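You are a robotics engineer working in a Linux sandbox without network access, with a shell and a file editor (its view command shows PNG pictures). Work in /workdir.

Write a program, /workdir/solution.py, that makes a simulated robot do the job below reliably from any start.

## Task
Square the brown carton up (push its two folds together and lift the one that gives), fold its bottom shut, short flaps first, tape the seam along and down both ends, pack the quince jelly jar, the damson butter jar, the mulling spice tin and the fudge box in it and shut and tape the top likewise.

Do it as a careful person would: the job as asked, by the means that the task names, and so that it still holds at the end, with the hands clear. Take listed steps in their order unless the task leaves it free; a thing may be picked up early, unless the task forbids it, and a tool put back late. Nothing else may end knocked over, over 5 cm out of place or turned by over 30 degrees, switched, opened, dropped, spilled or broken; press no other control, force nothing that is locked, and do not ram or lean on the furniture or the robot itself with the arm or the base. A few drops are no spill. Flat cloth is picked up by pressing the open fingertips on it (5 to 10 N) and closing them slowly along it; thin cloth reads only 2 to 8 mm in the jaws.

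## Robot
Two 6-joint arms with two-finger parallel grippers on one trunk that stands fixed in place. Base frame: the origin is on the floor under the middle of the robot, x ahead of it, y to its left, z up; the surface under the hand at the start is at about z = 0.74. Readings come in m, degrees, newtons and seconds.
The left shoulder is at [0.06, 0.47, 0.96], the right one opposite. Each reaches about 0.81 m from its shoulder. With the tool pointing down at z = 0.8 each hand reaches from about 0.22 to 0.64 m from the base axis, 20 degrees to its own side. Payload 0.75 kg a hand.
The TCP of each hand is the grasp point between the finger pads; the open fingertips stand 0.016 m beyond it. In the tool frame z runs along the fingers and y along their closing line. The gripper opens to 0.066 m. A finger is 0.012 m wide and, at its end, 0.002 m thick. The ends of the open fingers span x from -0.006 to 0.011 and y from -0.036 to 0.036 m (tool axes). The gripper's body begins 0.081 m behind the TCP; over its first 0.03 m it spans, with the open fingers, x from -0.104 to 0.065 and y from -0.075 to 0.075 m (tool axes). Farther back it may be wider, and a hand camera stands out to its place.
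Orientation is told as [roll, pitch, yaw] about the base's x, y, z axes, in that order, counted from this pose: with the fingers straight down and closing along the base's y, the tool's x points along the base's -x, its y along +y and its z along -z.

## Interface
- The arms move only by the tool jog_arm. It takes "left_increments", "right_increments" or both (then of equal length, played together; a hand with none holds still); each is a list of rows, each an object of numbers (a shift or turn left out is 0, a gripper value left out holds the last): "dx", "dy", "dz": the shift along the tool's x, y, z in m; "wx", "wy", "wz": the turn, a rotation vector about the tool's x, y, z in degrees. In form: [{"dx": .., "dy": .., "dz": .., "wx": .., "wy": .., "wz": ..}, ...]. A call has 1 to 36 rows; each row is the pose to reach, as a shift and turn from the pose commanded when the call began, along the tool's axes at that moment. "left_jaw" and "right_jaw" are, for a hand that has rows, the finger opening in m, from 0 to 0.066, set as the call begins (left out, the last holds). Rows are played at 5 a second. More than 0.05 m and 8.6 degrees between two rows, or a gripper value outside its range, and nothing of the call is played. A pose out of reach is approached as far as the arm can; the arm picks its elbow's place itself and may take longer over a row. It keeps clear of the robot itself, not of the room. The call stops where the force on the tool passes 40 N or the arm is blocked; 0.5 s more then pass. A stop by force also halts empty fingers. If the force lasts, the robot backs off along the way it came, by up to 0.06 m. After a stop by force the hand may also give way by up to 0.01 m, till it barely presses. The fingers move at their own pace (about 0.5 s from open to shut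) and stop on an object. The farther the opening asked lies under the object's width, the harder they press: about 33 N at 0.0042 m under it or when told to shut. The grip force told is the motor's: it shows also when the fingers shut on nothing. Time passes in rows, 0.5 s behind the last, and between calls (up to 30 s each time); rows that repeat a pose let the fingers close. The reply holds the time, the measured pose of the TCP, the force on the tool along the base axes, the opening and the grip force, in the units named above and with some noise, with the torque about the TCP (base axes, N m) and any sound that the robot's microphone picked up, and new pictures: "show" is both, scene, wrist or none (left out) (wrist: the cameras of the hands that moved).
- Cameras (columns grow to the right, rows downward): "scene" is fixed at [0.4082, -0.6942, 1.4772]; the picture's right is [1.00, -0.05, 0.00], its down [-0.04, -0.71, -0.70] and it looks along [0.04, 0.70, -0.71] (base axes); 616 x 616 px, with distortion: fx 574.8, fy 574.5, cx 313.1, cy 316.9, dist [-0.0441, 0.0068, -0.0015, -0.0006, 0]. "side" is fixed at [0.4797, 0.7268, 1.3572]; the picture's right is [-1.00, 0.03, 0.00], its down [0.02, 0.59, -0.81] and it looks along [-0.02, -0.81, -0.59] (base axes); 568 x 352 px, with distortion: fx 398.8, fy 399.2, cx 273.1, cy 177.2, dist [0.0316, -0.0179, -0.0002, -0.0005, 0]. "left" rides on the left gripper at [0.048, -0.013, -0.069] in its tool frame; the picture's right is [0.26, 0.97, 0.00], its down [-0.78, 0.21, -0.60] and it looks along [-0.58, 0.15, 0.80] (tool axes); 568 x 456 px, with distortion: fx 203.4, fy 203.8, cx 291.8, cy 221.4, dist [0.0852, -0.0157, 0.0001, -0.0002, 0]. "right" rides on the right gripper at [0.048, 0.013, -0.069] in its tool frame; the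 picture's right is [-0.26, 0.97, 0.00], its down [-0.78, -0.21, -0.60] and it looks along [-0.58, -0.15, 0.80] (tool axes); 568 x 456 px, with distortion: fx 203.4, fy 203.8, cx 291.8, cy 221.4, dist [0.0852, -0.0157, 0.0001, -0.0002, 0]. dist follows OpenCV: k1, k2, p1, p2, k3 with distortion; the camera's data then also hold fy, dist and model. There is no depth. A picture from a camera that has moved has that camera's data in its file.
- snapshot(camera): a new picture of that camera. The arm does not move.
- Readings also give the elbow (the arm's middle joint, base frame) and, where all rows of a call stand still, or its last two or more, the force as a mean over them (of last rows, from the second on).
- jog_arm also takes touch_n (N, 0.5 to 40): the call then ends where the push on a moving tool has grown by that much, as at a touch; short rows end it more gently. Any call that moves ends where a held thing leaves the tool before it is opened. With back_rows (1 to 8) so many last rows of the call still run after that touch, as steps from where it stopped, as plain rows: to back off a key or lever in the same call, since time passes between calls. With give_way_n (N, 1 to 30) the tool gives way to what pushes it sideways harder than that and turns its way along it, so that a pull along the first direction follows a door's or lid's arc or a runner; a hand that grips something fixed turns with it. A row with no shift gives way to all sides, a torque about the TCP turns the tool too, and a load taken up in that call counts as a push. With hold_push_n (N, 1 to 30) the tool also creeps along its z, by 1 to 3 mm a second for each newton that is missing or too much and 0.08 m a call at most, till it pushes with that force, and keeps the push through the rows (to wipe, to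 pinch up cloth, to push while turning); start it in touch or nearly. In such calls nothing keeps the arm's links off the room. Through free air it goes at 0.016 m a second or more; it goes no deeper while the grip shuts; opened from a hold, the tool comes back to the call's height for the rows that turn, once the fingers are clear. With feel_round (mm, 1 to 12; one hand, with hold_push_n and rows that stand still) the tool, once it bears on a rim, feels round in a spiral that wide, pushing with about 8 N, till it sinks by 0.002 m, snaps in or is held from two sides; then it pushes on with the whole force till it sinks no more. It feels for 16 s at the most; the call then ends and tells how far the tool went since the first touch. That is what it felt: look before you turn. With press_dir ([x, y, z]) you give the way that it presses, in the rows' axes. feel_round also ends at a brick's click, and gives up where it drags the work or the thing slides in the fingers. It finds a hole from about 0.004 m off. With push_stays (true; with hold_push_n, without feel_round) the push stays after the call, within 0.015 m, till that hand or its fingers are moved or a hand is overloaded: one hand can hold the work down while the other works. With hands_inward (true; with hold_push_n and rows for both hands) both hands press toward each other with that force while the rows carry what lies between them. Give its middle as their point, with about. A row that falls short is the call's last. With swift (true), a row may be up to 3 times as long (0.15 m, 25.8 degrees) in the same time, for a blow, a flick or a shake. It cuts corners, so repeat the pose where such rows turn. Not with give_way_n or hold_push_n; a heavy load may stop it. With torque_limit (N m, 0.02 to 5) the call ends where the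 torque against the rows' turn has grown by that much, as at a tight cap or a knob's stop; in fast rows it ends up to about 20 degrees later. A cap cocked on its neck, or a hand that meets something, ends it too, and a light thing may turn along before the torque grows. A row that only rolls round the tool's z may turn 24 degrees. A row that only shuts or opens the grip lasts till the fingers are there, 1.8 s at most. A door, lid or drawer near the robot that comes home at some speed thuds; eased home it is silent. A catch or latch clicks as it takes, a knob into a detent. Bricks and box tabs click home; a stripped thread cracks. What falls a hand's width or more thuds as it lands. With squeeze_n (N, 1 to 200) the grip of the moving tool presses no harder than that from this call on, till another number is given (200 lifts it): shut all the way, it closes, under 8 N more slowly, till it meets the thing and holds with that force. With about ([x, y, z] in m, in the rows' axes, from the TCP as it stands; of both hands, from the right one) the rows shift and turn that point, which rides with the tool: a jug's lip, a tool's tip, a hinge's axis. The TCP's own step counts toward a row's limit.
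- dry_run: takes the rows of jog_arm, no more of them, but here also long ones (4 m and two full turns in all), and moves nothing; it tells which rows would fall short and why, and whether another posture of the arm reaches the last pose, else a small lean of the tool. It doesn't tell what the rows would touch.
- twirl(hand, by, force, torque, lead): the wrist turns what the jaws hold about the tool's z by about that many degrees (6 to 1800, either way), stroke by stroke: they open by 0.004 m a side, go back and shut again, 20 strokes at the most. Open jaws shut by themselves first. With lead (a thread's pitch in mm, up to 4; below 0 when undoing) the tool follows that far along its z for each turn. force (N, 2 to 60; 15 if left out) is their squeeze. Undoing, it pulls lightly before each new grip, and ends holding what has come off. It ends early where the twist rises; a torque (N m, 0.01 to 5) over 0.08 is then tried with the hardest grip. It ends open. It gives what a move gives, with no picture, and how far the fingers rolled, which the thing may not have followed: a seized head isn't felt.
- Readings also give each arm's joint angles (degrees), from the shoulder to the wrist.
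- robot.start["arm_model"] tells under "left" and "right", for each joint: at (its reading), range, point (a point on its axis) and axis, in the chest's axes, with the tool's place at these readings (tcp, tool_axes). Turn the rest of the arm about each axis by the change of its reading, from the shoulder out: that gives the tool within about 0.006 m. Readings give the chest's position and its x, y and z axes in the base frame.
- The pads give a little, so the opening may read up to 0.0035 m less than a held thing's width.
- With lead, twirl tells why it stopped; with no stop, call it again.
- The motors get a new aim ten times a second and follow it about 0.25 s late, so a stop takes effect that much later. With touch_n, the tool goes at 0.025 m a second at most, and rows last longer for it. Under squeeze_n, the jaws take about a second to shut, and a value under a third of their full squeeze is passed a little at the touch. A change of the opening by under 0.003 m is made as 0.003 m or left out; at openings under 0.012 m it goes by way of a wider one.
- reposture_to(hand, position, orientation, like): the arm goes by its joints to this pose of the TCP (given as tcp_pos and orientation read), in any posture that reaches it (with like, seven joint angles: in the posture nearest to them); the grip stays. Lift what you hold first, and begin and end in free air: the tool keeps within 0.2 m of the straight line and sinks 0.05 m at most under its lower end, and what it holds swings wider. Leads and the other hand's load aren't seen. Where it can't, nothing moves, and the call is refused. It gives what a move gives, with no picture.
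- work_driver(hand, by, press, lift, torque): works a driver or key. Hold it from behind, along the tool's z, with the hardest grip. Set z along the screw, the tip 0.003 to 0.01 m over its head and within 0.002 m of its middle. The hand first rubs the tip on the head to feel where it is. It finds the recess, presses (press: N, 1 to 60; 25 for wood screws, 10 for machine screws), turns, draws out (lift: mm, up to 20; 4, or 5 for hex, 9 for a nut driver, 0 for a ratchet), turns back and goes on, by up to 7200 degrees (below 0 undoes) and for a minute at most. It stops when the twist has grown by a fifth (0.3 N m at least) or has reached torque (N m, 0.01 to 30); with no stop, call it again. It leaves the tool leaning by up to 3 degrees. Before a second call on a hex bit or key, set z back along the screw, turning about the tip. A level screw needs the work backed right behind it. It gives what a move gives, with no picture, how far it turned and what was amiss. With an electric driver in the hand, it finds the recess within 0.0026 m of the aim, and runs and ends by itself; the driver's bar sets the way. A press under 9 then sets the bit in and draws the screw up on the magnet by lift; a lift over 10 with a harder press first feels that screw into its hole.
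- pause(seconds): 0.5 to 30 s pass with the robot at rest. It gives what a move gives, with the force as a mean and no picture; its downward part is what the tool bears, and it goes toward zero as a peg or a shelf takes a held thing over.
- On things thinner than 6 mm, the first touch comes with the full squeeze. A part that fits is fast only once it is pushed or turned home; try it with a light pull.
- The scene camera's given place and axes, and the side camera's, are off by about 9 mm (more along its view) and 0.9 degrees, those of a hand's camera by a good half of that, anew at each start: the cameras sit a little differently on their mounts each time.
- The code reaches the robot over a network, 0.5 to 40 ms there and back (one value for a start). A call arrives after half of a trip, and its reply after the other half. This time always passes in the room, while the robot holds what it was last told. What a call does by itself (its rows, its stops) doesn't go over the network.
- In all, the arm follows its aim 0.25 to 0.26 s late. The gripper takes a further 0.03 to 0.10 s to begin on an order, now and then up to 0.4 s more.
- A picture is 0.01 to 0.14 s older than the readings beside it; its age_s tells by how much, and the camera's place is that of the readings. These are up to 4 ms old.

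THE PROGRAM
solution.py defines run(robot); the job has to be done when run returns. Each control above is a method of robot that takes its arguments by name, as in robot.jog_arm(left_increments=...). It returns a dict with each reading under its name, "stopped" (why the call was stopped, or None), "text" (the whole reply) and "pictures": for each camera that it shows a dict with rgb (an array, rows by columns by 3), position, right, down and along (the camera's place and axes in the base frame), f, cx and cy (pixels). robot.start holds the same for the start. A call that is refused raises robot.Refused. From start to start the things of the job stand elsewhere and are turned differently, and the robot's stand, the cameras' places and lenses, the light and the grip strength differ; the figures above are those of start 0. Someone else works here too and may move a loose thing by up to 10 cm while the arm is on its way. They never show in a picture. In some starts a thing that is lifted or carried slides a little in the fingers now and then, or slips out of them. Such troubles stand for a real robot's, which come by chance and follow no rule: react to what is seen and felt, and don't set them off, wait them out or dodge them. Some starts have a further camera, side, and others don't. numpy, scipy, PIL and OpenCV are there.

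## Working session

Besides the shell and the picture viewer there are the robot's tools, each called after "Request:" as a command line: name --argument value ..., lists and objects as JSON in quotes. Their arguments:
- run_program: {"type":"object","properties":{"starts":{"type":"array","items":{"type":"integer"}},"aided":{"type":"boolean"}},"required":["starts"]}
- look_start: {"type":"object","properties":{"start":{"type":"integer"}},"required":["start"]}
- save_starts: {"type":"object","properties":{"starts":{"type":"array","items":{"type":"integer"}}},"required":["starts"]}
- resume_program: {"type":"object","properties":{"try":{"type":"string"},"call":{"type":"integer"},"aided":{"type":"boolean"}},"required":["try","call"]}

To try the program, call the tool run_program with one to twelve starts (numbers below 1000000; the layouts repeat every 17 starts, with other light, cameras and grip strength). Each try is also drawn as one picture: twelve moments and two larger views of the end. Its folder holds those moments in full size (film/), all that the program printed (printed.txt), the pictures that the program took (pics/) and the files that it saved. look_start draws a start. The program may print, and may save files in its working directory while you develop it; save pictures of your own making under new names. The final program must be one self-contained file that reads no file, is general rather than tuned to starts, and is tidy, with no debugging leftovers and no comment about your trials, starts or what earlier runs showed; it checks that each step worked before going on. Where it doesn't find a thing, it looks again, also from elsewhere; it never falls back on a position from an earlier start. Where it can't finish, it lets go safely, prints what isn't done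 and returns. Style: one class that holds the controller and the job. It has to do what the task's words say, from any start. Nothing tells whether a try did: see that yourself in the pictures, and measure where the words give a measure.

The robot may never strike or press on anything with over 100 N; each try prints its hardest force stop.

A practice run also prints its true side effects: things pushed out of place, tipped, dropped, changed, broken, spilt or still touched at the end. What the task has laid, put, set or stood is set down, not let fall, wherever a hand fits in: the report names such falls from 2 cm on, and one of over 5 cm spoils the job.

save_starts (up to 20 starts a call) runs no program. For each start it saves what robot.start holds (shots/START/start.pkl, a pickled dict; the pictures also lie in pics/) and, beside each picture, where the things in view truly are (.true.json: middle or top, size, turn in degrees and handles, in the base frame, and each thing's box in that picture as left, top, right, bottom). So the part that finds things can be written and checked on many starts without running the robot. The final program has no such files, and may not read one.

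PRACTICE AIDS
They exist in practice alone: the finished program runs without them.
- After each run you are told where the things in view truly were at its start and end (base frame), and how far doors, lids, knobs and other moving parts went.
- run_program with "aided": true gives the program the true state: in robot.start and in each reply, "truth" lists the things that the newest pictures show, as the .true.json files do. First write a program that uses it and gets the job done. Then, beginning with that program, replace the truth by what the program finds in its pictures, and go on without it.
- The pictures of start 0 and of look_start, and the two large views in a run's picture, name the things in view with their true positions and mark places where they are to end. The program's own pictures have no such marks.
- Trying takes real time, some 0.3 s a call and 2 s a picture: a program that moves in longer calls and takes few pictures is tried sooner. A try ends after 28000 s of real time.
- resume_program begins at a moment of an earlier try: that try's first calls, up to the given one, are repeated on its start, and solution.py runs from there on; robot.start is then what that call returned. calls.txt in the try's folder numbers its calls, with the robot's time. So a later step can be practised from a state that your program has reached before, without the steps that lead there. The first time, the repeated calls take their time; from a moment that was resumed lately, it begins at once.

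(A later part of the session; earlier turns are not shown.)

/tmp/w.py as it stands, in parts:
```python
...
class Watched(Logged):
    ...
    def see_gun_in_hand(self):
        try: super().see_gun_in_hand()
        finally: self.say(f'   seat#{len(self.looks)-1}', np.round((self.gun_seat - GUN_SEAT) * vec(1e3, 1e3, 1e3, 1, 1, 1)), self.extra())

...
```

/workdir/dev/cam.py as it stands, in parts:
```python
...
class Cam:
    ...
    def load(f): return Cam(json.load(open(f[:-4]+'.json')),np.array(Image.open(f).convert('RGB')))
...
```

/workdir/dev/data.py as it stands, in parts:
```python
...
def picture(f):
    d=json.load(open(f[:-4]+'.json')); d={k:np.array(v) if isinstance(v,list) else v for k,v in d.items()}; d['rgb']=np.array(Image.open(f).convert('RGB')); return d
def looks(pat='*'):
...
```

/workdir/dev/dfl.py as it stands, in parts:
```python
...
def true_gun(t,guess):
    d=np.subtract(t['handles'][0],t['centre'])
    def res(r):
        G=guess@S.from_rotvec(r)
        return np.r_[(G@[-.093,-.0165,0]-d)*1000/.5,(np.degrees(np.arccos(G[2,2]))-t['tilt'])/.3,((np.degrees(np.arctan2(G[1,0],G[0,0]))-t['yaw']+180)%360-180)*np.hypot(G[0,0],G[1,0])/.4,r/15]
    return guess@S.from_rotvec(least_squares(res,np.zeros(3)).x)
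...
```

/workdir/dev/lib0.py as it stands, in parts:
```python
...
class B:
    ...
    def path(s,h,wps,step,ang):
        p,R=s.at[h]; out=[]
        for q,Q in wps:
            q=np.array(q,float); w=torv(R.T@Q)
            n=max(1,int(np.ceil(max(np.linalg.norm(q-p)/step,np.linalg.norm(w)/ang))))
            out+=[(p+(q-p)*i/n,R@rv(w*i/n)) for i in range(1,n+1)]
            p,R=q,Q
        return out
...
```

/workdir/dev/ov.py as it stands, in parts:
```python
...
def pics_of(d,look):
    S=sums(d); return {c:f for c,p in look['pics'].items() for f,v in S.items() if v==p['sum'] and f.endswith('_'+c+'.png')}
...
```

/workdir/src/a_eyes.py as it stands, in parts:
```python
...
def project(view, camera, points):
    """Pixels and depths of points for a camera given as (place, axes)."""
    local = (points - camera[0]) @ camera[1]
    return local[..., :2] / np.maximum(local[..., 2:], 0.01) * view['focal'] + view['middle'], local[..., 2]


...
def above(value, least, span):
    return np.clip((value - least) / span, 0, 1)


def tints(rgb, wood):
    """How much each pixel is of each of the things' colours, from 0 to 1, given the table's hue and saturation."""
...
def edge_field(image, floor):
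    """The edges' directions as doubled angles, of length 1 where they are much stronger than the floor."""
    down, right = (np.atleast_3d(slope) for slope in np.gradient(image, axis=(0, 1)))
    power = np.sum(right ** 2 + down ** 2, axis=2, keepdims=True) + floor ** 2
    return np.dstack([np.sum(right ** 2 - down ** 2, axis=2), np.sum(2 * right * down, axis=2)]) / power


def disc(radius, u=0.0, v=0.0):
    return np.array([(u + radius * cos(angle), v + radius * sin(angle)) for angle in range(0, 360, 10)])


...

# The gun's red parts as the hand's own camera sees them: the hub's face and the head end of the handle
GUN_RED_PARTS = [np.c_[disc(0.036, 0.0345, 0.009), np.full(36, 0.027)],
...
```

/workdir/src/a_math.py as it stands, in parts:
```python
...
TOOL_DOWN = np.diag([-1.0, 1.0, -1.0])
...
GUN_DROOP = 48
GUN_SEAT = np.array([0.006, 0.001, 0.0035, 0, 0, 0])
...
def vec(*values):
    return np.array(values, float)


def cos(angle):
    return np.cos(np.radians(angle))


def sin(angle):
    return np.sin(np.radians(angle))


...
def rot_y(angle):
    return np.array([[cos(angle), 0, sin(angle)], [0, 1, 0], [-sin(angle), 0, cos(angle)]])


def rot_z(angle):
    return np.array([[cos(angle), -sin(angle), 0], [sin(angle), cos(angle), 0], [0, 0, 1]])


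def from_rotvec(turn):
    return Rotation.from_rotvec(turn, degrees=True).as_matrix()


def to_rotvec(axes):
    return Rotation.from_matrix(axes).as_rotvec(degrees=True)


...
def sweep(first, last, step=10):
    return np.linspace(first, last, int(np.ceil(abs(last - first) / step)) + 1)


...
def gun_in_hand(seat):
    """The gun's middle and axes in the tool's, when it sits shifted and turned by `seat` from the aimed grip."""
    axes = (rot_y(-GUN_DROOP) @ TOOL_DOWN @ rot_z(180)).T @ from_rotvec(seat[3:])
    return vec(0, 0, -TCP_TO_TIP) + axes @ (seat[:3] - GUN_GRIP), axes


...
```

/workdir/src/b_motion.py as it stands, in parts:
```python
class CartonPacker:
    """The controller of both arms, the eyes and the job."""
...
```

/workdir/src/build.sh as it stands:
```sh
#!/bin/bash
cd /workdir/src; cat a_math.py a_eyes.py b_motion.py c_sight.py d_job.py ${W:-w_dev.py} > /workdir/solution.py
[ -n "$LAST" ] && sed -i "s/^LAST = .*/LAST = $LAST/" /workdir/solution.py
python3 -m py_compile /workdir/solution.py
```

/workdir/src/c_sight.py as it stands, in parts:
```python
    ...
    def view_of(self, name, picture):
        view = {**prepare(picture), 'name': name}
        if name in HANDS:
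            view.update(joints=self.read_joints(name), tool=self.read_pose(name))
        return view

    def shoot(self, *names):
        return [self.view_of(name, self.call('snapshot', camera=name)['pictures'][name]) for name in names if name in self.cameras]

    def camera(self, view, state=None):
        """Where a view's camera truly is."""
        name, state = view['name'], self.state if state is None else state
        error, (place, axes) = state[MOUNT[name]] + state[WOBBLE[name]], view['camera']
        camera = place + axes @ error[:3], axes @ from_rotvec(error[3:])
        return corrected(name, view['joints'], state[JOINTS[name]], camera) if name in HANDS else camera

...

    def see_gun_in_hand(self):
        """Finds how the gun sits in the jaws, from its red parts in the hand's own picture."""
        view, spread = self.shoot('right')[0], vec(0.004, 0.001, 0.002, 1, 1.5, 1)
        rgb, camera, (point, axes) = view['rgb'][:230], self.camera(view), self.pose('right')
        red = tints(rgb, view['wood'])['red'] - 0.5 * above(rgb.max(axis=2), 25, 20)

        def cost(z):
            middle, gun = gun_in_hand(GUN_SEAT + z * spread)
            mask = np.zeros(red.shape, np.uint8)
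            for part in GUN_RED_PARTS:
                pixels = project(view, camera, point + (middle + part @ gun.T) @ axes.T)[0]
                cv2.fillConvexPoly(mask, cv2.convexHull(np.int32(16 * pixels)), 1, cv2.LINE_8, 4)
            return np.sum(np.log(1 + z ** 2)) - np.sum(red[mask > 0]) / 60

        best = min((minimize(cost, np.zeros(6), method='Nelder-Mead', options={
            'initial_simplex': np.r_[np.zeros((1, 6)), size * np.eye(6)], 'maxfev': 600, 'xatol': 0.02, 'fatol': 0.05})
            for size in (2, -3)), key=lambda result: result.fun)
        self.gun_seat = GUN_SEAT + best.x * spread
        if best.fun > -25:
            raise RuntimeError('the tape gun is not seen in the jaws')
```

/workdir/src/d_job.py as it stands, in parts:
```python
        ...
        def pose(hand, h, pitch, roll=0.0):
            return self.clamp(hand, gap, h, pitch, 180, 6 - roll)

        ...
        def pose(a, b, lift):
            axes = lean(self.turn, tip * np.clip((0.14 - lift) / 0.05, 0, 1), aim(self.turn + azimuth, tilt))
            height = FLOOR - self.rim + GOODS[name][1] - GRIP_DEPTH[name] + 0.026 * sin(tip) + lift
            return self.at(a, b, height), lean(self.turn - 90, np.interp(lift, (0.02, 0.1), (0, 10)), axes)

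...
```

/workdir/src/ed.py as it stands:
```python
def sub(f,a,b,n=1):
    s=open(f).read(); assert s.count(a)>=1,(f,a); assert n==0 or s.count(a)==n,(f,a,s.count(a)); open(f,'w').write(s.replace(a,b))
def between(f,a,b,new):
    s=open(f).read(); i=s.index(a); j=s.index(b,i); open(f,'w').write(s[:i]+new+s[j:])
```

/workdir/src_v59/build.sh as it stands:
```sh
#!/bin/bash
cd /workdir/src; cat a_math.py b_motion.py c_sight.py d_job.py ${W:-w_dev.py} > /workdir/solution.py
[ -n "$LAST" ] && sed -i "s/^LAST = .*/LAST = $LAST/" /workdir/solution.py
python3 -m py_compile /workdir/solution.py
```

```bash
cd /workdir/src; rm -rf ../src_v61; cp -r . ../src_v61; cat ed.py; python3 - <<'EOF'
from ed import *
sub('a_math.py', """    axes = (rot_y(-GUN_DROOP) @ TOOL_DOWN @ rot_z(180)).T @ from_rotvec(seat[3:])""",
 """    axes = from_rotvec(seat[3:]) @ (rot_y(-GUN_DROOP) @ TOOL_DOWN @ rot_z(180)).T""")
sub('c_sight.py', "vec(0.004, 0.001, 0.002, 1, 1.5, 1)", "vec(0.004, 0.001, 0.002, 1.2, 2.5, 2.5)")
EOF
bash build.sh; cd ../dev; ls; cat ov.py | head -30
```

```text
def sub(f,a,b,n=1):
    s=open(f).read(); assert s.count(a)>=1,(f,a); assert n==0 or s.count(a)==n,(f,a,s.count(a)); open(f,'w').write(s.replace(a,b))
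def between(f,a,b,new):
    s=open(f).read(); i=s.index(a); j=s.index(b,i); open(f,'w').write(s[:i]+new+s[j:])
__pycache__
all.pkl
an1.py
an2.py
an3.py
an4.py
an5.py
an6.py
an7.py
an8.py
apex.py
batch.py
cam.py
col.py
crop.py
data.py
dfl.py
e1.py
e10.py
e11.py
e12.py
e13.py
e14.py
e15.py
e16.py
e17.py
e18.py
e19.py
e2.py
e20.py
e21.py
e22.py
e23.py
e24.py
e25.py
e26.py
e3.py
e4.py
e5.py
e6.py
e7.py
e8.py
e9.py
ey.py
fake.py
first.py
first2.py
fl.py
geo.py
gunfit.py
gunfit2.py
gv.py
hands.pkl
lg.sh
lib0.py
lk.py
mk.sh
mont.py
mv.py
nl.py
nw.py
nw2.py
ov.py
reg.py
reg2.py
rep.pkl
replay.py
replay_all.py
s2.sh
s3.sh
sh.sh
sq.py
st.py
states.pkl
tb.py
things.py
tv.py
var
wall.py
xt.py
xy.py
zc.py
zg.py
"overlay the read arm on a scene/side picture"
import sys,pickle,glob,numpy as np,cv2
from cam import *
import geo
from scipy.spatial.transform import Rotation as R
from PIL import Image
import os
def sums(d):
    if not os.path.exists(d+'/sums.pkl'):
        pickle.dump({f:int(np.array(Image.open(f).convert('RGB')).sum()) for f in sorted(glob.glob(d+'/pics/*.png'))},open(d+'/sums.pkl','wb'))
    return pickle.load(open(d+'/sums.pkl','rb'))
def pics_of(d,look):
    S=sums(d); return {c:f for c,p in look['pics'].items() for f,v in S.items() if v==p['sum'] and f.endswith('_'+c+'.png')}
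if __name__=='__main__':
    ims=[]
    for spec in sys.argv[1:]:
        run,name,idx,cam=spec.split(':'); d='/workdir/runs/'+run
        l=[l for l in pickle.load(open(d+'/looks.pkl','rb')) if l['at'][0]==name][int(idx)]
        c=Cam.load(pics_of(d,l)[cam]); im=cv2.resize(np.uint8(255*(c.rgb/255.)**.55),None,fx=3,fy=3,interpolation=cv2.INTER_CUBIC); r=l['L']
        for h in ('left','right'):
            A=R.from_euler('xyz',r[h+'_orientation'],degrees=True).as_matrix()@np.diag([-1,1,-1.])
            P=r[h+'_tcp_pos']+geo.hand(r[h+'_grip_width'])@A.T
            for u in c.px(np.r_[P,[r[h+'_elbow']],[r[h+'_tcp_pos']-.2*A[:,2]]]):
                if np.isfinite(u).all(): cv2.circle(im,tuple(int(x) for x in u*3+1),2,(0,255,0),-1)
        u=(c.px(np.array(r['right_tcp_pos'])+[0,0,.05])*3).astype(int); im=np.pad(im,((400,400),(400,400),(0,0)))
        ims.append(im[u[1]+50:u[1]+750,u[0]+50:u[0]+750])
    Image.fromarray(np.hstack(ims)).save('/tmp/m.png')
```

```bash
cd /workdir/dev; cat > seat.py <<'EOF'
"seat.py runs : offline test of see_gun_in_hand on every right picture with the gun in hand; error of the roller in gun axes"
import sys,pickle,glob,numpy as np,time
from ov import pics_of
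from PIL import Image
from dfl import true_gun,S
E=[]
for d in sorted(glob.glob('/workdir/runs/'+sys.argv[1])):
    o=[]
    for l in pickle.load(open(d+'/looks.pkl','rb')):
        me=pickle.loads(l['me'])
        if not me['gun_lifted'] or 'right' not in l['pics'] or 'handles' not in l['T'].get('red tape gun',{}): continue
        if len(sys.argv)>2 and l['at'][0] not in sys.argv[2]: continue
        j=S.CartonPacker.__new__(S.CartonPacker); j.__dict__.update(me); j.reading=l['L']
        v=j.view_of('right',{**l['pics']['right'],'rgb':np.array(Image.open(pics_of(d,l)['right']).convert('RGB'))}); j.shoot=lambda *a:[v]
        t0=time.time(); j.see_gun_in_hand(); p,A=j.pose('right'); mid,seat=S.gun_in_hand(j.gun_seat); t=l['T']['red tape gun']; n=S.gun_in_hand(S.GUN_SEAT)[1]
        G=true_gun(t,A@seat); e=(p+A@(mid+seat@S.GUN_ROLLER)-t['centre']-G@S.GUN_ROLLER)@G*1000; r=S.to_rotvec(A.T@G@n.T)
        E.append(np.r_[e,j.gun_seat[3:]-r]); f=lambda v:','.join(f'{x:.0f}' for x in v)
        if np.abs(r).max()>4.5: o.append(f"{l['at'][0][:5]} true {f(r)} est {f(j.gun_seat[3:])} e {f(e)}")
    print(d[-9:],' | '.join(o))
E=np.array(E); print(len(E),E.mean(0).round(1),E.std(0).round(1),time.time()-t0)
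EOF
python3 seat.py "06[01]_*"
```

```text
_start102 take_ true -6,1,-8 est -2,-0,-7 e 2,7,-11
_start103 check true -5,3,1 est -0,0,2 e 3,8,-15
_start104 
_start105 check true -5,3,1 est -1,5,3 e -0,-1,2 | fetch true -5,2,-6 est -1,0,-4 e 1,5,-4 | lay_t true -1,3,-7 est 0,4,-5 e -1,-2,4 | check true -6,6,2 est -0,1,7 e 0,0,-22
_start106 check true -5,-1,1 est -1,-4,3 e 2,13,-10
_start107 take_ true -1,3,-5 est 0,4,-3 e 3,3,-1 | lay_t true -0,5,-2 est 1,7,-2 e 1,4,1 | check true -0,8,5 est 0,5,7 e 1,-2,-15
_start109 fetch true -3,1,-5 est -1,-1,-4 e 0,2,-10
_start111 fetch true -0,-5,-1 est -0,-3,-0 e 1,-1,8 | lay_t true 0,-5,-2 est -0,-2,-1 e 0,-2,9 | check true -3,-5,0 est -1,-7,2 e -1,3,-5
_start113 
_start115 check true -3,1,5 est -1,1,5 e -1,-2,-4 | check true 1,14,8 est 0,1,7 e -6,-4,-40
_start117 
_start118 
1_start10 lay_t true -0,5,0 est 0,6,1 e 1,-1,-3
1_start12 fetch true -6,2,-6 est -1,-1,-4 e 0,4,-13 | lay_t true 1,2,-6 est 1,3,-5 e -2,-6,0
1_start14 lay_t true -0,-0,7 est -1,-0,5 e 2,4,-7
61_start3 take_ true -6,1,-6 est -1,-1,-3 e -3,3,-21 | lay_t true -3,0,5 est -1,-0,5 e 2,-0,-3
61_start6 
61_start8 lay_t true 1,4,-9 est 0,6,-7 e -2,-5,1 | lay_t true -0,3,5 est -0,3,6 e -0,-4,-3
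120 [ 0.4  0.3 -3.5  0.9 -0.1  0.3] [2.  4.1 6.4 1.6 1.9 1.3] 0.18181109428405762
```

```bash
cd /workdir/dev; cat > seatv.py <<'EOF'
import sys,pickle,glob,numpy as np,cv2
from ov import pics_of
from PIL import Image
from dfl import true_gun,S
tiles=[]
for spec in sys.argv[1:]:
    run,name,idx=spec.split(':'); d=glob.glob('/workdir/runs/'+run)[0]
    l=[l for l in pickle.load(open(d+'/looks.pkl','rb')) if l['at'][0].startswith(name) and pickle.loads(l['me'])['gun_lifted'] and 'right' in l['pics']][int(idx)]
    j=S.CartonPacker.__new__(S.CartonPacker); j.__dict__.update(pickle.loads(l['me'])); j.reading=l['L']
    v=j.view_of('right',{**l['pics']['right'],'rgb':np.array(Image.open(pics_of(d,l)['right']).convert('RGB'))}); j.shoot=lambda *a:[v]
    j.see_gun_in_hand(); p,A=j.pose('right'); mid,seat=S.gun_in_hand(j.gun_seat); t=l['T']['red tape gun']; G=true_gun(t,A@seat)
    K=2; im=cv2.resize(np.uint8(255*(np.clip(v['rgb'],0,255)/255)**.6),None,fx=K,fy=K,interpolation=cv2.INTER_CUBIC)
    for (c,R),col in (((p+A@mid,A@seat),(0,255,0)),((np.array(t['centre']),G),(0,0,255))):
        for part in S.GUN_RED_PARTS: cv2.polylines(im,[cv2.convexHull(np.int32(K*S.project(v,j.camera(v),c+part@R.T)[0]))],True,col,1)
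        cv2.polylines(im,[np.int32(K*S.project(v,j.camera(v),c+(S.GUN_ROLLER+[[0,0,-.024],[0,0,.024]])@R.T)[0])],False,col,2)
    tiles.append(im[0:560,260:900])
while len(tiles)%2: tiles.append(0*tiles[0])
Image.fromarray(np.vstack([np.hstack(tiles[i:i+2]) for i in range(0,len(tiles),2)])).save('/tmp/m.png')
EOF
python3 seatv.py 060_start115:check:1 060_start105:check:1 060_start107:check:1 060_start107:lay:1
```

```text
(no output)
```

View /tmp/m.png

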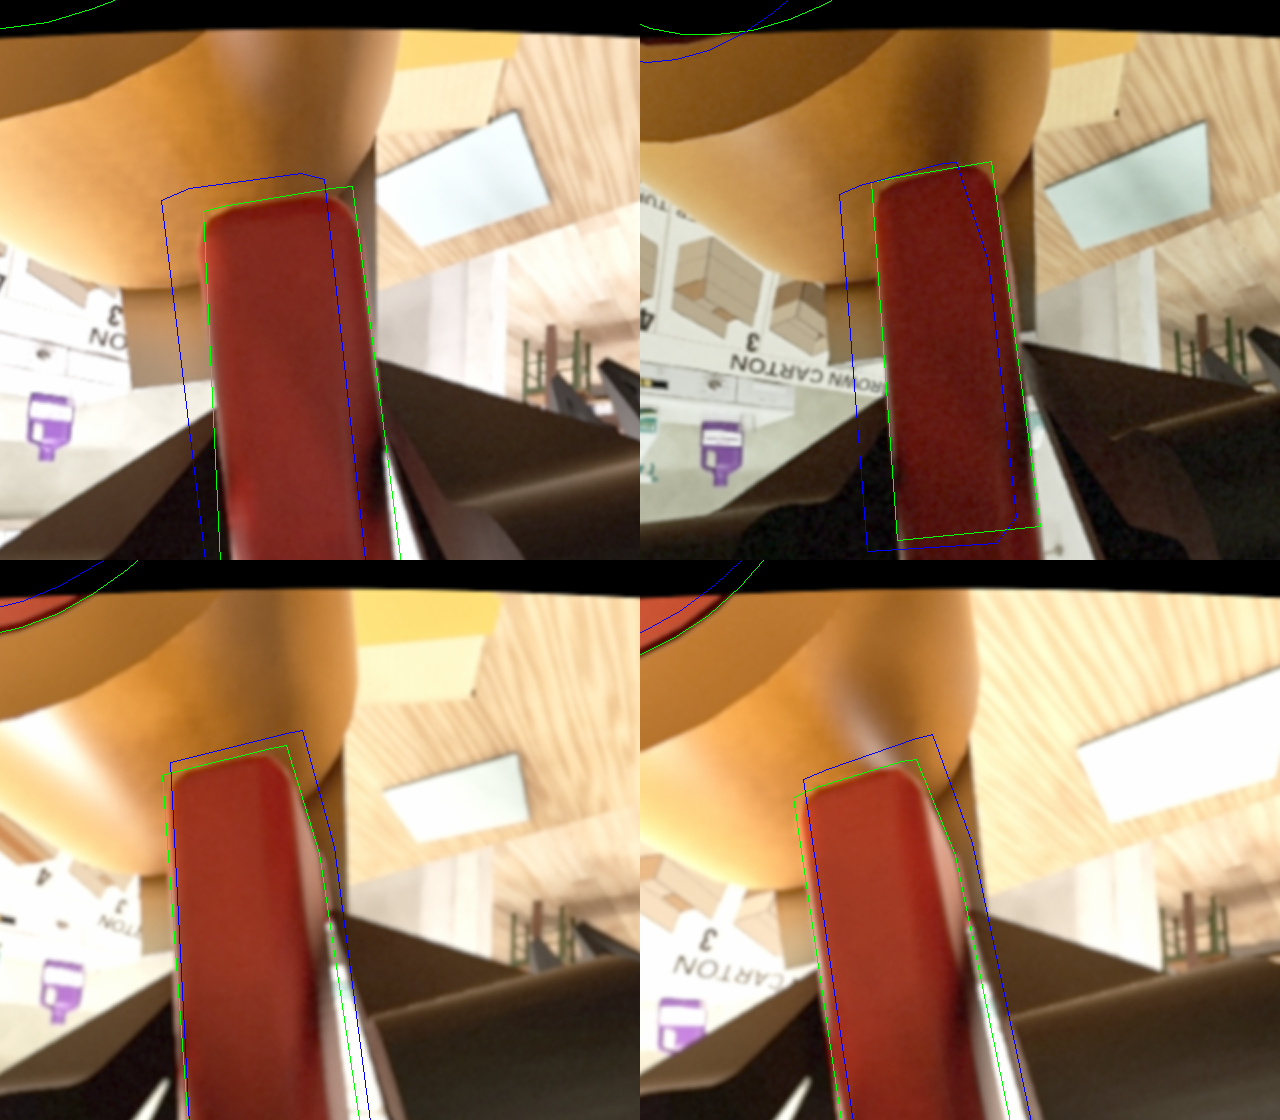

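```bash
cd /workdir/src; python3 - <<'EOF'
from ed import *
between('c_sight.py', "    def see_gun_in_hand(self):", "        best = min((minimize", '''    def see_gun_in_hand(self):
        """Finds how the gun sits in the jaws, from its red parts and its roll's rims in the hand's own picture."""
        view, spread = self.shoot('right')[0], vec(0.004, 0.001, 0.002, 1.2, 2.5, 2.5)
        rgb, camera, (point, axes) = view['rgb'][:230], self.camera(view), self.pose('right')
        red = tints(rgb, view['wood'])['red'] - 0.5 * above(rgb.max(axis=2), 25, 20)
        edges = edge_field(np.log(cv2.GaussianBlur(rgb, (0, 0), 1.2) + 14), FLOOR_E) * view['maps'][:230, :, 4:]
        edges = cv2.GaussianBlur(np.float32(edges), (0, 0), BLUR_E)

        def cost(z):
            middle, gun = gun_in_hand(GUN_SEAT + z * spread)
            *parts, rims = (project(view, camera, point + (middle + part @ gun.T) @ axes.T)[0] for part in GUN_PARTS)
            mask = np.zeros(red.shape, np.uint8)
            for pixels in parts:
                cv2.fillConvexPoly(mask, cv2.convexHull(np.int32(16 * pixels)), 1, cv2.LINE_8, 4)
            steps = np.diff(rims, axis=1) @ (1, 1j)
            along = -(cv2.remap(edges, np.float32(rims[:, 1:] + rims[:, :-1]) / 2, None, cv2.INTER_LINEAR) @ (1, -1j) * steps ** 2).real
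            return np.sum(np.log(1 + z ** 2)) - np.sum(red[mask > 0]) / 60 - np.sum(along / np.abs(steps)) / DIV_E

''')
between('a_eyes.py', "# The gun's red parts", "GUN_RED_PARTS", """# The gun as the hand's own camera sees it: the hub's face, the head end of the handle and the near half of the roll's rims
""")
s=open('a_eyes.py').read(); i=s.index('GUN_RED_PARTS')
open('a_eyes.py','w').write(s[:i]+'''GUN_PARTS = [np.c_[disc(0.036, 0.0345, 0.009), np.full(36, 0.027)],
             np.array([(u, -0.0165 + side * (0.011 - bevel), w) for u, bevel in ((-0.085, 0), (-0.021, 0), (-0.018, 0.003))
                       for side in (-1, 1) for w in (0.014 - bevel, -0.02)]),
             np.array([[(0.0345 + 0.053 * cos(angle), 0.009 + 0.053 * sin(angle), w) for angle in sweep(first, last, 3)]
                       for w, first, last in ((0.025, 150, 240), (-0.023, 110, 200))])]
FLOOR_E, BLUR_E, DIV_E = 0.02, 2.0, 8
''')
EOF
bash build.sh; cd ../dev; sed -i 's/for part in S.GUN_RED_PARTS: cv2.polylines(im,\[cv2.convexHull(np.int32(K\*S.project(v,j.camera(v),c+part@R.T)\[0\]))\],True,col,1)/for part in S.GUN_PARTS[:2]: cv2.polylines(im,[cv2.convexHull(np.int32(K*S.project(v,j.camera(v),c+part@R.T)[0]))],True,col,1)\n        for part in S.GUN_PARTS[2]: cv2.polylines(im,[np.int32(K*S.project(v,j.camera(v),c+part@R.T)[0])],False,col,1)/; s/im\[0:560,260:900\]/im[0:420,120:760]/' seatv.py;  python3 seatv.py 060_start115:check:1 060_start105:check:1 060_start107:check:1 060_start107:lay:1 060_start102:lay:0 060_start111:fetch:0; python3 seat.py "06[01]_*" | tail -1
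```

```text
120 [ 3.2  3.1 -2.6  1.2 -0.2 -0.6] [3.6 5.2 8.6 1.4 2.1 1.6] 0.1740875244140625
```

View /tmp/m.png

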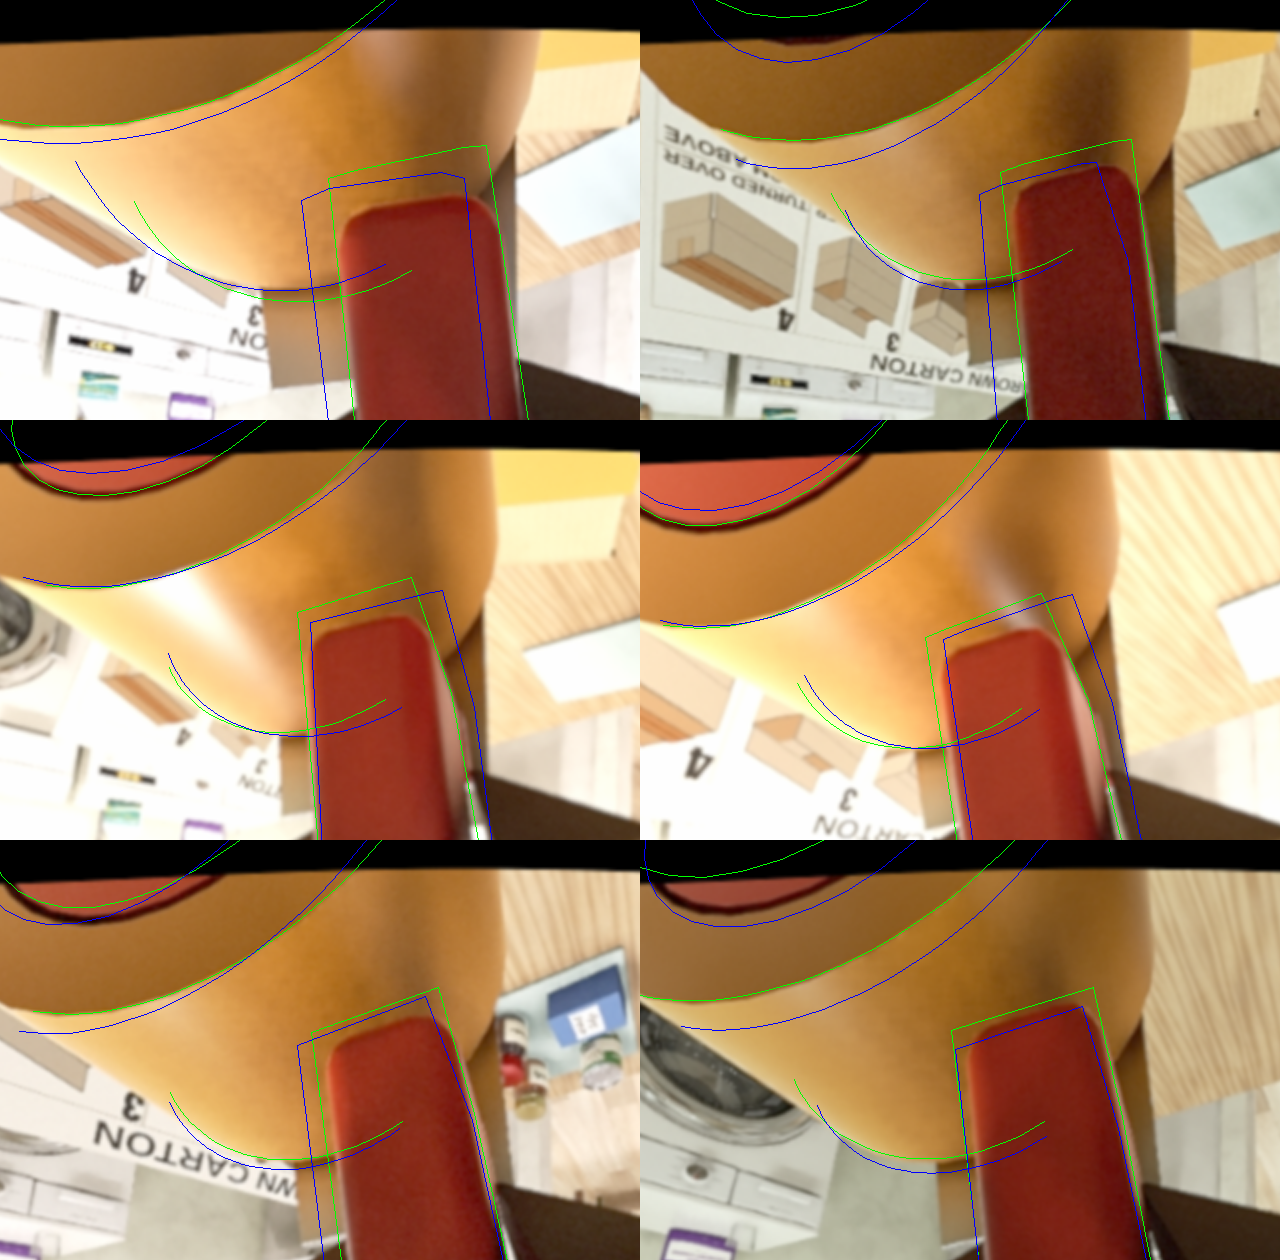

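```bash
cd /workdir/dev; cat > seat2.py <<'EOF'
import sys,pickle,glob,os,numpy as np,cv2
from ov import pics_of
from PIL import Image
from dfl import true_gun,S
from scipy.optimize import minimize
cv2.setNumThreads(1)
def load():
    D=[]
    for d in sorted(glob.glob('/workdir/runs/06*')):
        for l in pickle.load(open(d+'/looks.pkl','rb')):
            me=pickle.loads(l['me'])
            if not me['gun_lifted'] or 'right' not in l['pics'] or 'handles' not in l['T'].get('red tape gun',{}): continue
            j=S.CartonPacker.__new__(S.CartonPacker); j.__dict__.update(me); j.reading=l['L']
            v=j.view_of('right',{**l['pics']['right'],'rgb':np.array(Image.open(pics_of(d,l)['right']).convert('RGB'))})
            p,A=j.pose('right'); t=l['T']['red tape gun']; G=true_gun(t,A@S.gun_in_hand(S.GUN_SEAT)[1]); cam=j.camera(v)
            D.append(dict(d=d[-9:],at=l['at'][0],step=l['step'],v=dict(focal=v['focal'],middle=v['middle']),rgb=v['rgb'][:230].astype(np.float16),known=v['maps'][:230,:,4:].astype(np.uint8),wood=v['wood'],cam=(A.T@(cam[0]-p),A.T@cam[1]),c=A.T@(t['centre']-p),G=A.T@G))
    return D
if not os.path.exists('seats.pkl'): pickle.dump(load(),open('seats.pkl','wb'))
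D=pickle.load(open('seats.pkl','rb'))
P0=dict(floor=.02,blur=2.,wt=1.,low=1.,w1=.025,w2=-.023,R=.053,hw=.027,hr=.036,su=.004,sv=.001,sw=.002,rx=1.2,ry=2.5,rz=2.5,red=60,hu=-.018,ht=.014,piv=0.)
def fit(x,P):
    rgb=x['rgb'].astype(np.float32); spread=np.array([P[k] for k in ('su','sv','sw','rx','ry','rz')])
    red=S.tints(rgb,x['wood'])['red']-.5*S.above(rgb.max(axis=2),25,20)
    edges=cv2.GaussianBlur(np.float32(S.edge_field(np.log(cv2.GaussianBlur(rgb,(0,0),1.2)+14),P['floor'])*x['known']),(0,0),P['blur'])
    parts=[np.c_[S.disc(P['hr'],.0345,.009),np.full(36,P['hw'])],np.array([(u,-.0165+s*(.011-b),w) for u,b in ((-.085,0),(P['hu']-.003,0),(P['hu'],.003)) for s in (-1,1) for w in (P['ht']-b,-.02)]),
           np.array([[(.0345+P['R']*S.cos(a),.009+P['R']*S.sin(a),w) for a in np.linspace(f,l,31)] for w,f,l in ((P['w1'],150,215),(P['w2'],130,195))])]
    def seat(z):
        m,g=S.gun_in_hand(S.GUN_SEAT+z*spread); pv=np.array([0,0,P['piv']]); return m+pv-S.from_rotvec(z[3:]*spread[3:])@pv,g
    def cost(z):
        m,g=seat(z); *ps,rims=(S.project(x['v'],x['cam'],m+q@g.T)[0] for q in parts); mask=np.zeros(red.shape,np.uint8)
        for px in ps: cv2.fillConvexPoly(mask,cv2.convexHull(np.int32(16*px)),1,cv2.LINE_8,4)
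        st=np.diff(rims,axis=1)@(1,1j); al=-(cv2.remap(edges,np.float32(rims[:,1:]+rims[:,:-1])/2,None,cv2.INTER_LINEAR)@(1,-1j)*(st/np.abs(st))**2).real
        return np.sum(np.log(1+z**2))-np.sum(red[mask>0])/P['red']-P['wt']*al.sum(1)@(1,P['low'])
    b=min((minimize(cost,np.zeros(6),method='Nelder-Mead',options={'initial_simplex':np.r_[np.zeros((1,6)),s*np.eye(6)],'maxfev':600,'xatol':.02,'fatol':.05}) for s in (2,-3)),key=lambda r:r.fun)
    m,g=seat(b.x); return np.r_[(m+g@S.GUN_ROLLER-x['c']-x['G']@S.GUN_ROLLER)@x['G']*1000,b.fun]
def test(o):
    E=np.array([fit(x,{**P0,**o}) for x in D]); big=np.array([x['at'][:5]=='check' for x in D])
    print(o,'mean',E.mean(0).round(1),'sd',E.std(0).round(1),'check w',E[big,2].mean().round(1),E[big,2].std().round(1),'worst',np.sort(E[:,2])[[0,1,2,-2,-1]].round(),flush=True); return E
if __name__=='__main__':
    from multiprocessing import Pool
    Pool(2).map(test,eval(sys.argv[1]),1)
EOF
time python3 seat2.py "[dict(wt=0),dict(),dict(wt=2),dict(low=0),dict(floor=.04),dict(hw=.029,hr=.036),dict(R=.051),dict(R=.055),dict(piv=.012),dict(w1=.023),dict(w1=.027),dict(w2=-.025)]"
```

```text
{} mean [   4.5    3.5   -5.4 -119.5] sd [ 2.7  4.3  6.4 10.2] check w -4.6 8.7 worst [-30. -19. -16.  12.  13.]
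{'wt': 0} mean [  0.4   0.3  -3.4 -93.4] sd [2.  4.1 6.4 9.8] check w -7.6 8.3 worst [-40. -23. -21.   8.   9.]
{'low': 0} mean [   4.4    5.7   -8.5 -107.6] sd [3.2 5.2 7.4 9.6] check w -8.5 9.4 worst [-32. -23. -20.  10.  10.]
{'wt': 2} mean [   3.7    2.5   -3.7 -154.9] sd [ 3.2  4.6  6.9 11.4] check w -0.9 8.1 worst [-19. -18. -16.  13.  14.]
{'floor': 0.04} mean [   4.6    3.7   -5.5 -116.9] sd [ 2.8  4.5  6.2 10.1] check w -4.4 7.4 worst [-19. -18. -18.  12.  12.]
{'hw': 0.029, 'hr': 0.036} mean [   4.6    3.6   -6.5 -115.1] sd [3.8 5.3 9.4 9.4] check w -5.3 12.1 worst [-29. -25. -25.  14.  14.]
{'R': 0.051} mean [   1.6    2.7   -3.4 -125.1] sd [ 2.3  3.9  4.8 10.7] check w -1.4 5.4 worst [-16. -13. -12.   7.   9.]
{'R': 0.055} mean [   6.4    3.    -5.9 -112.5] sd [4.4 5.8 9.3 9.6] check w -5.6 9.9 worst [-25. -23. -22.  15.  18.]
{'piv': 0.012} mean [   4.5    3.6   -5.6 -119.4] sd [ 2.8  4.5  6.1 10.3] check w -3.7 7.2 worst [-20. -17. -17.  10.  13.]
{'w1': 0.023} mean [   2.4    1.1   -2.1 -109.1] sd [4.2 6.1 8.9 9.7] check w -5.5 11.0 worst [-24. -24. -24.  15.  17.]
{'w1': 0.027} mean [   1.9    0.    -0.4 -126.4] sd [ 2.2  3.5  4.5 11. ] check w 0.2 5.2 worst [-15. -11. -10.  12.  12.]
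{'w2': -0.025} mean [   4.9    3.6   -3.6 -119. ] sd [ 3.1  4.6  7.1 10.1] check w -1.8 7.5 worst [-17. -15. -15.  16.  16.]
real	2m3.840s
user	3m50.888s
sys	0m0.966s
```

```bash
cd /workdir/dev; time python3 seat2.py "[dict(floor=.03,**o) for o in (dict(R=.051,w1=.026),dict(R=.051,w1=.027),dict(R=.05,w1=.025),dict(R=.05,w1=.026),dict(R=.052,w1=.027),dict(R=.052,w1=.028),dict(R=.051,w1=.026,w2=-.026),dict(R=.051,w1=.026,w2=-.021),dict(R=.051,w1=.026,piv=.012),dict(R=.051,w1=.026,wt=2),dict(R=.051,w1=.026,ry=3.5,piv=.012,wt=1.5),dict(R=.051,w1=.026,hu=-.02))]"
```

```text
{'floor': 0.03, 'R': 0.051, 'w1': 0.026} mean [   0.5    1.    -1.1 -126.3] sd [ 2.   3.1  3.9 10.5] check w 0.0 3.9 worst [-14. -10.  -9.   7.   8.]
{'floor': 0.03, 'R': 0.051, 'w1': 0.027} mean [  -0.8   -0.6    2.2 -125.7] sd [ 2.1  3.5  4.  10.2] check w 2.1 5.4 worst [-19.  -8.  -6.  10.  11.]
{'floor': 0.03, 'R': 0.05, 'w1': 0.025} mean [   0.3    2.2   -2.7 -125. ] sd [ 2.1  3.6  4.4 10.3] check w -1.3 5.8 worst [-23. -16. -10.   5.   5.]
{'floor': 0.03, 'R': 0.05, 'w1': 0.026} mean [  -0.9    0.5    0.  -125.1] sd [2.  3.2 4.5 9.9] check w 0.6 6.4 worst [-26. -14.  -9.   9.   9.]
{'floor': 0.03, 'R': 0.052, 'w1': 0.027} mean [   0.5   -0.4    0.8 -126.5] sd [ 2.   3.2  4.5 10.8] check w 1.4 6.4 worst [-23. -11.  -8.  11.  11.]
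{'floor': 0.03, 'R': 0.052, 'w1': 0.028} mean [  -0.8   -1.9    4.3 -125.6] sd [ 2.2  3.5  4.1 10.5] check w 4.0 5.6 worst [-17.  -6.  -2.  13.  13.]
{'floor': 0.03, 'R': 0.051, 'w1': 0.026, 'w2': -0.026} mean [   0.9    1.     1.4 -125. ] sd [ 2.   3.4  4.9 10.7] check w 3.4 6.4 worst [-14. -12.  -9.  14.  15.]
{'floor': 0.03, 'R': 0.051, 'w1': 0.026, 'w2': -0.021} mean [  -0.1    0.9   -2.4 -126.4] sd [ 2.1  3.3  3.8 10.5] check w -2.1 4.0 worst [-15. -14. -10.   4.   8.]
{'floor': 0.03, 'R': 0.051, 'w1': 0.026, 'piv': 0.012} mean [   0.6    1.1   -1.1 -126.2] sd [ 2.   3.   4.  10.6] check w 0.2 4.5 worst [-14. -12.  -9.   7.   7.]
{'floor': 0.03, 'R': 0.051, 'w1': 0.026, 'wt': 2} mean [   0.4    1.1   -0.6 -160.4] sd [ 2.2  3.4  5.6 11.9] check w -0.4 9.7 worst [-43. -13.  -9.  10.  10.]
{'floor': 0.03, 'R': 0.051, 'w1': 0.026, 'ry': 3.5, 'piv': 0.012, 'wt': 1.5} mean [   0.5    1.1   -0.5 -143.4] sd [ 2.2  3.4  4.4 11. ] check w 0.9 5.4 worst [-17. -13.  -9.   9.  11.]
{'floor': 0.03, 'R': 0.051, 'w1': 0.026, 'hu': -0.02} mean [   1.5    2.2   -2.2 -125.8] sd [ 2.1  3.3  3.7 10.1] check w -1.4 3.3 worst [-14.  -9.  -9.   7.   8.]
real	2m21.826s
user	4m20.848s
sys	0m11.770s
```

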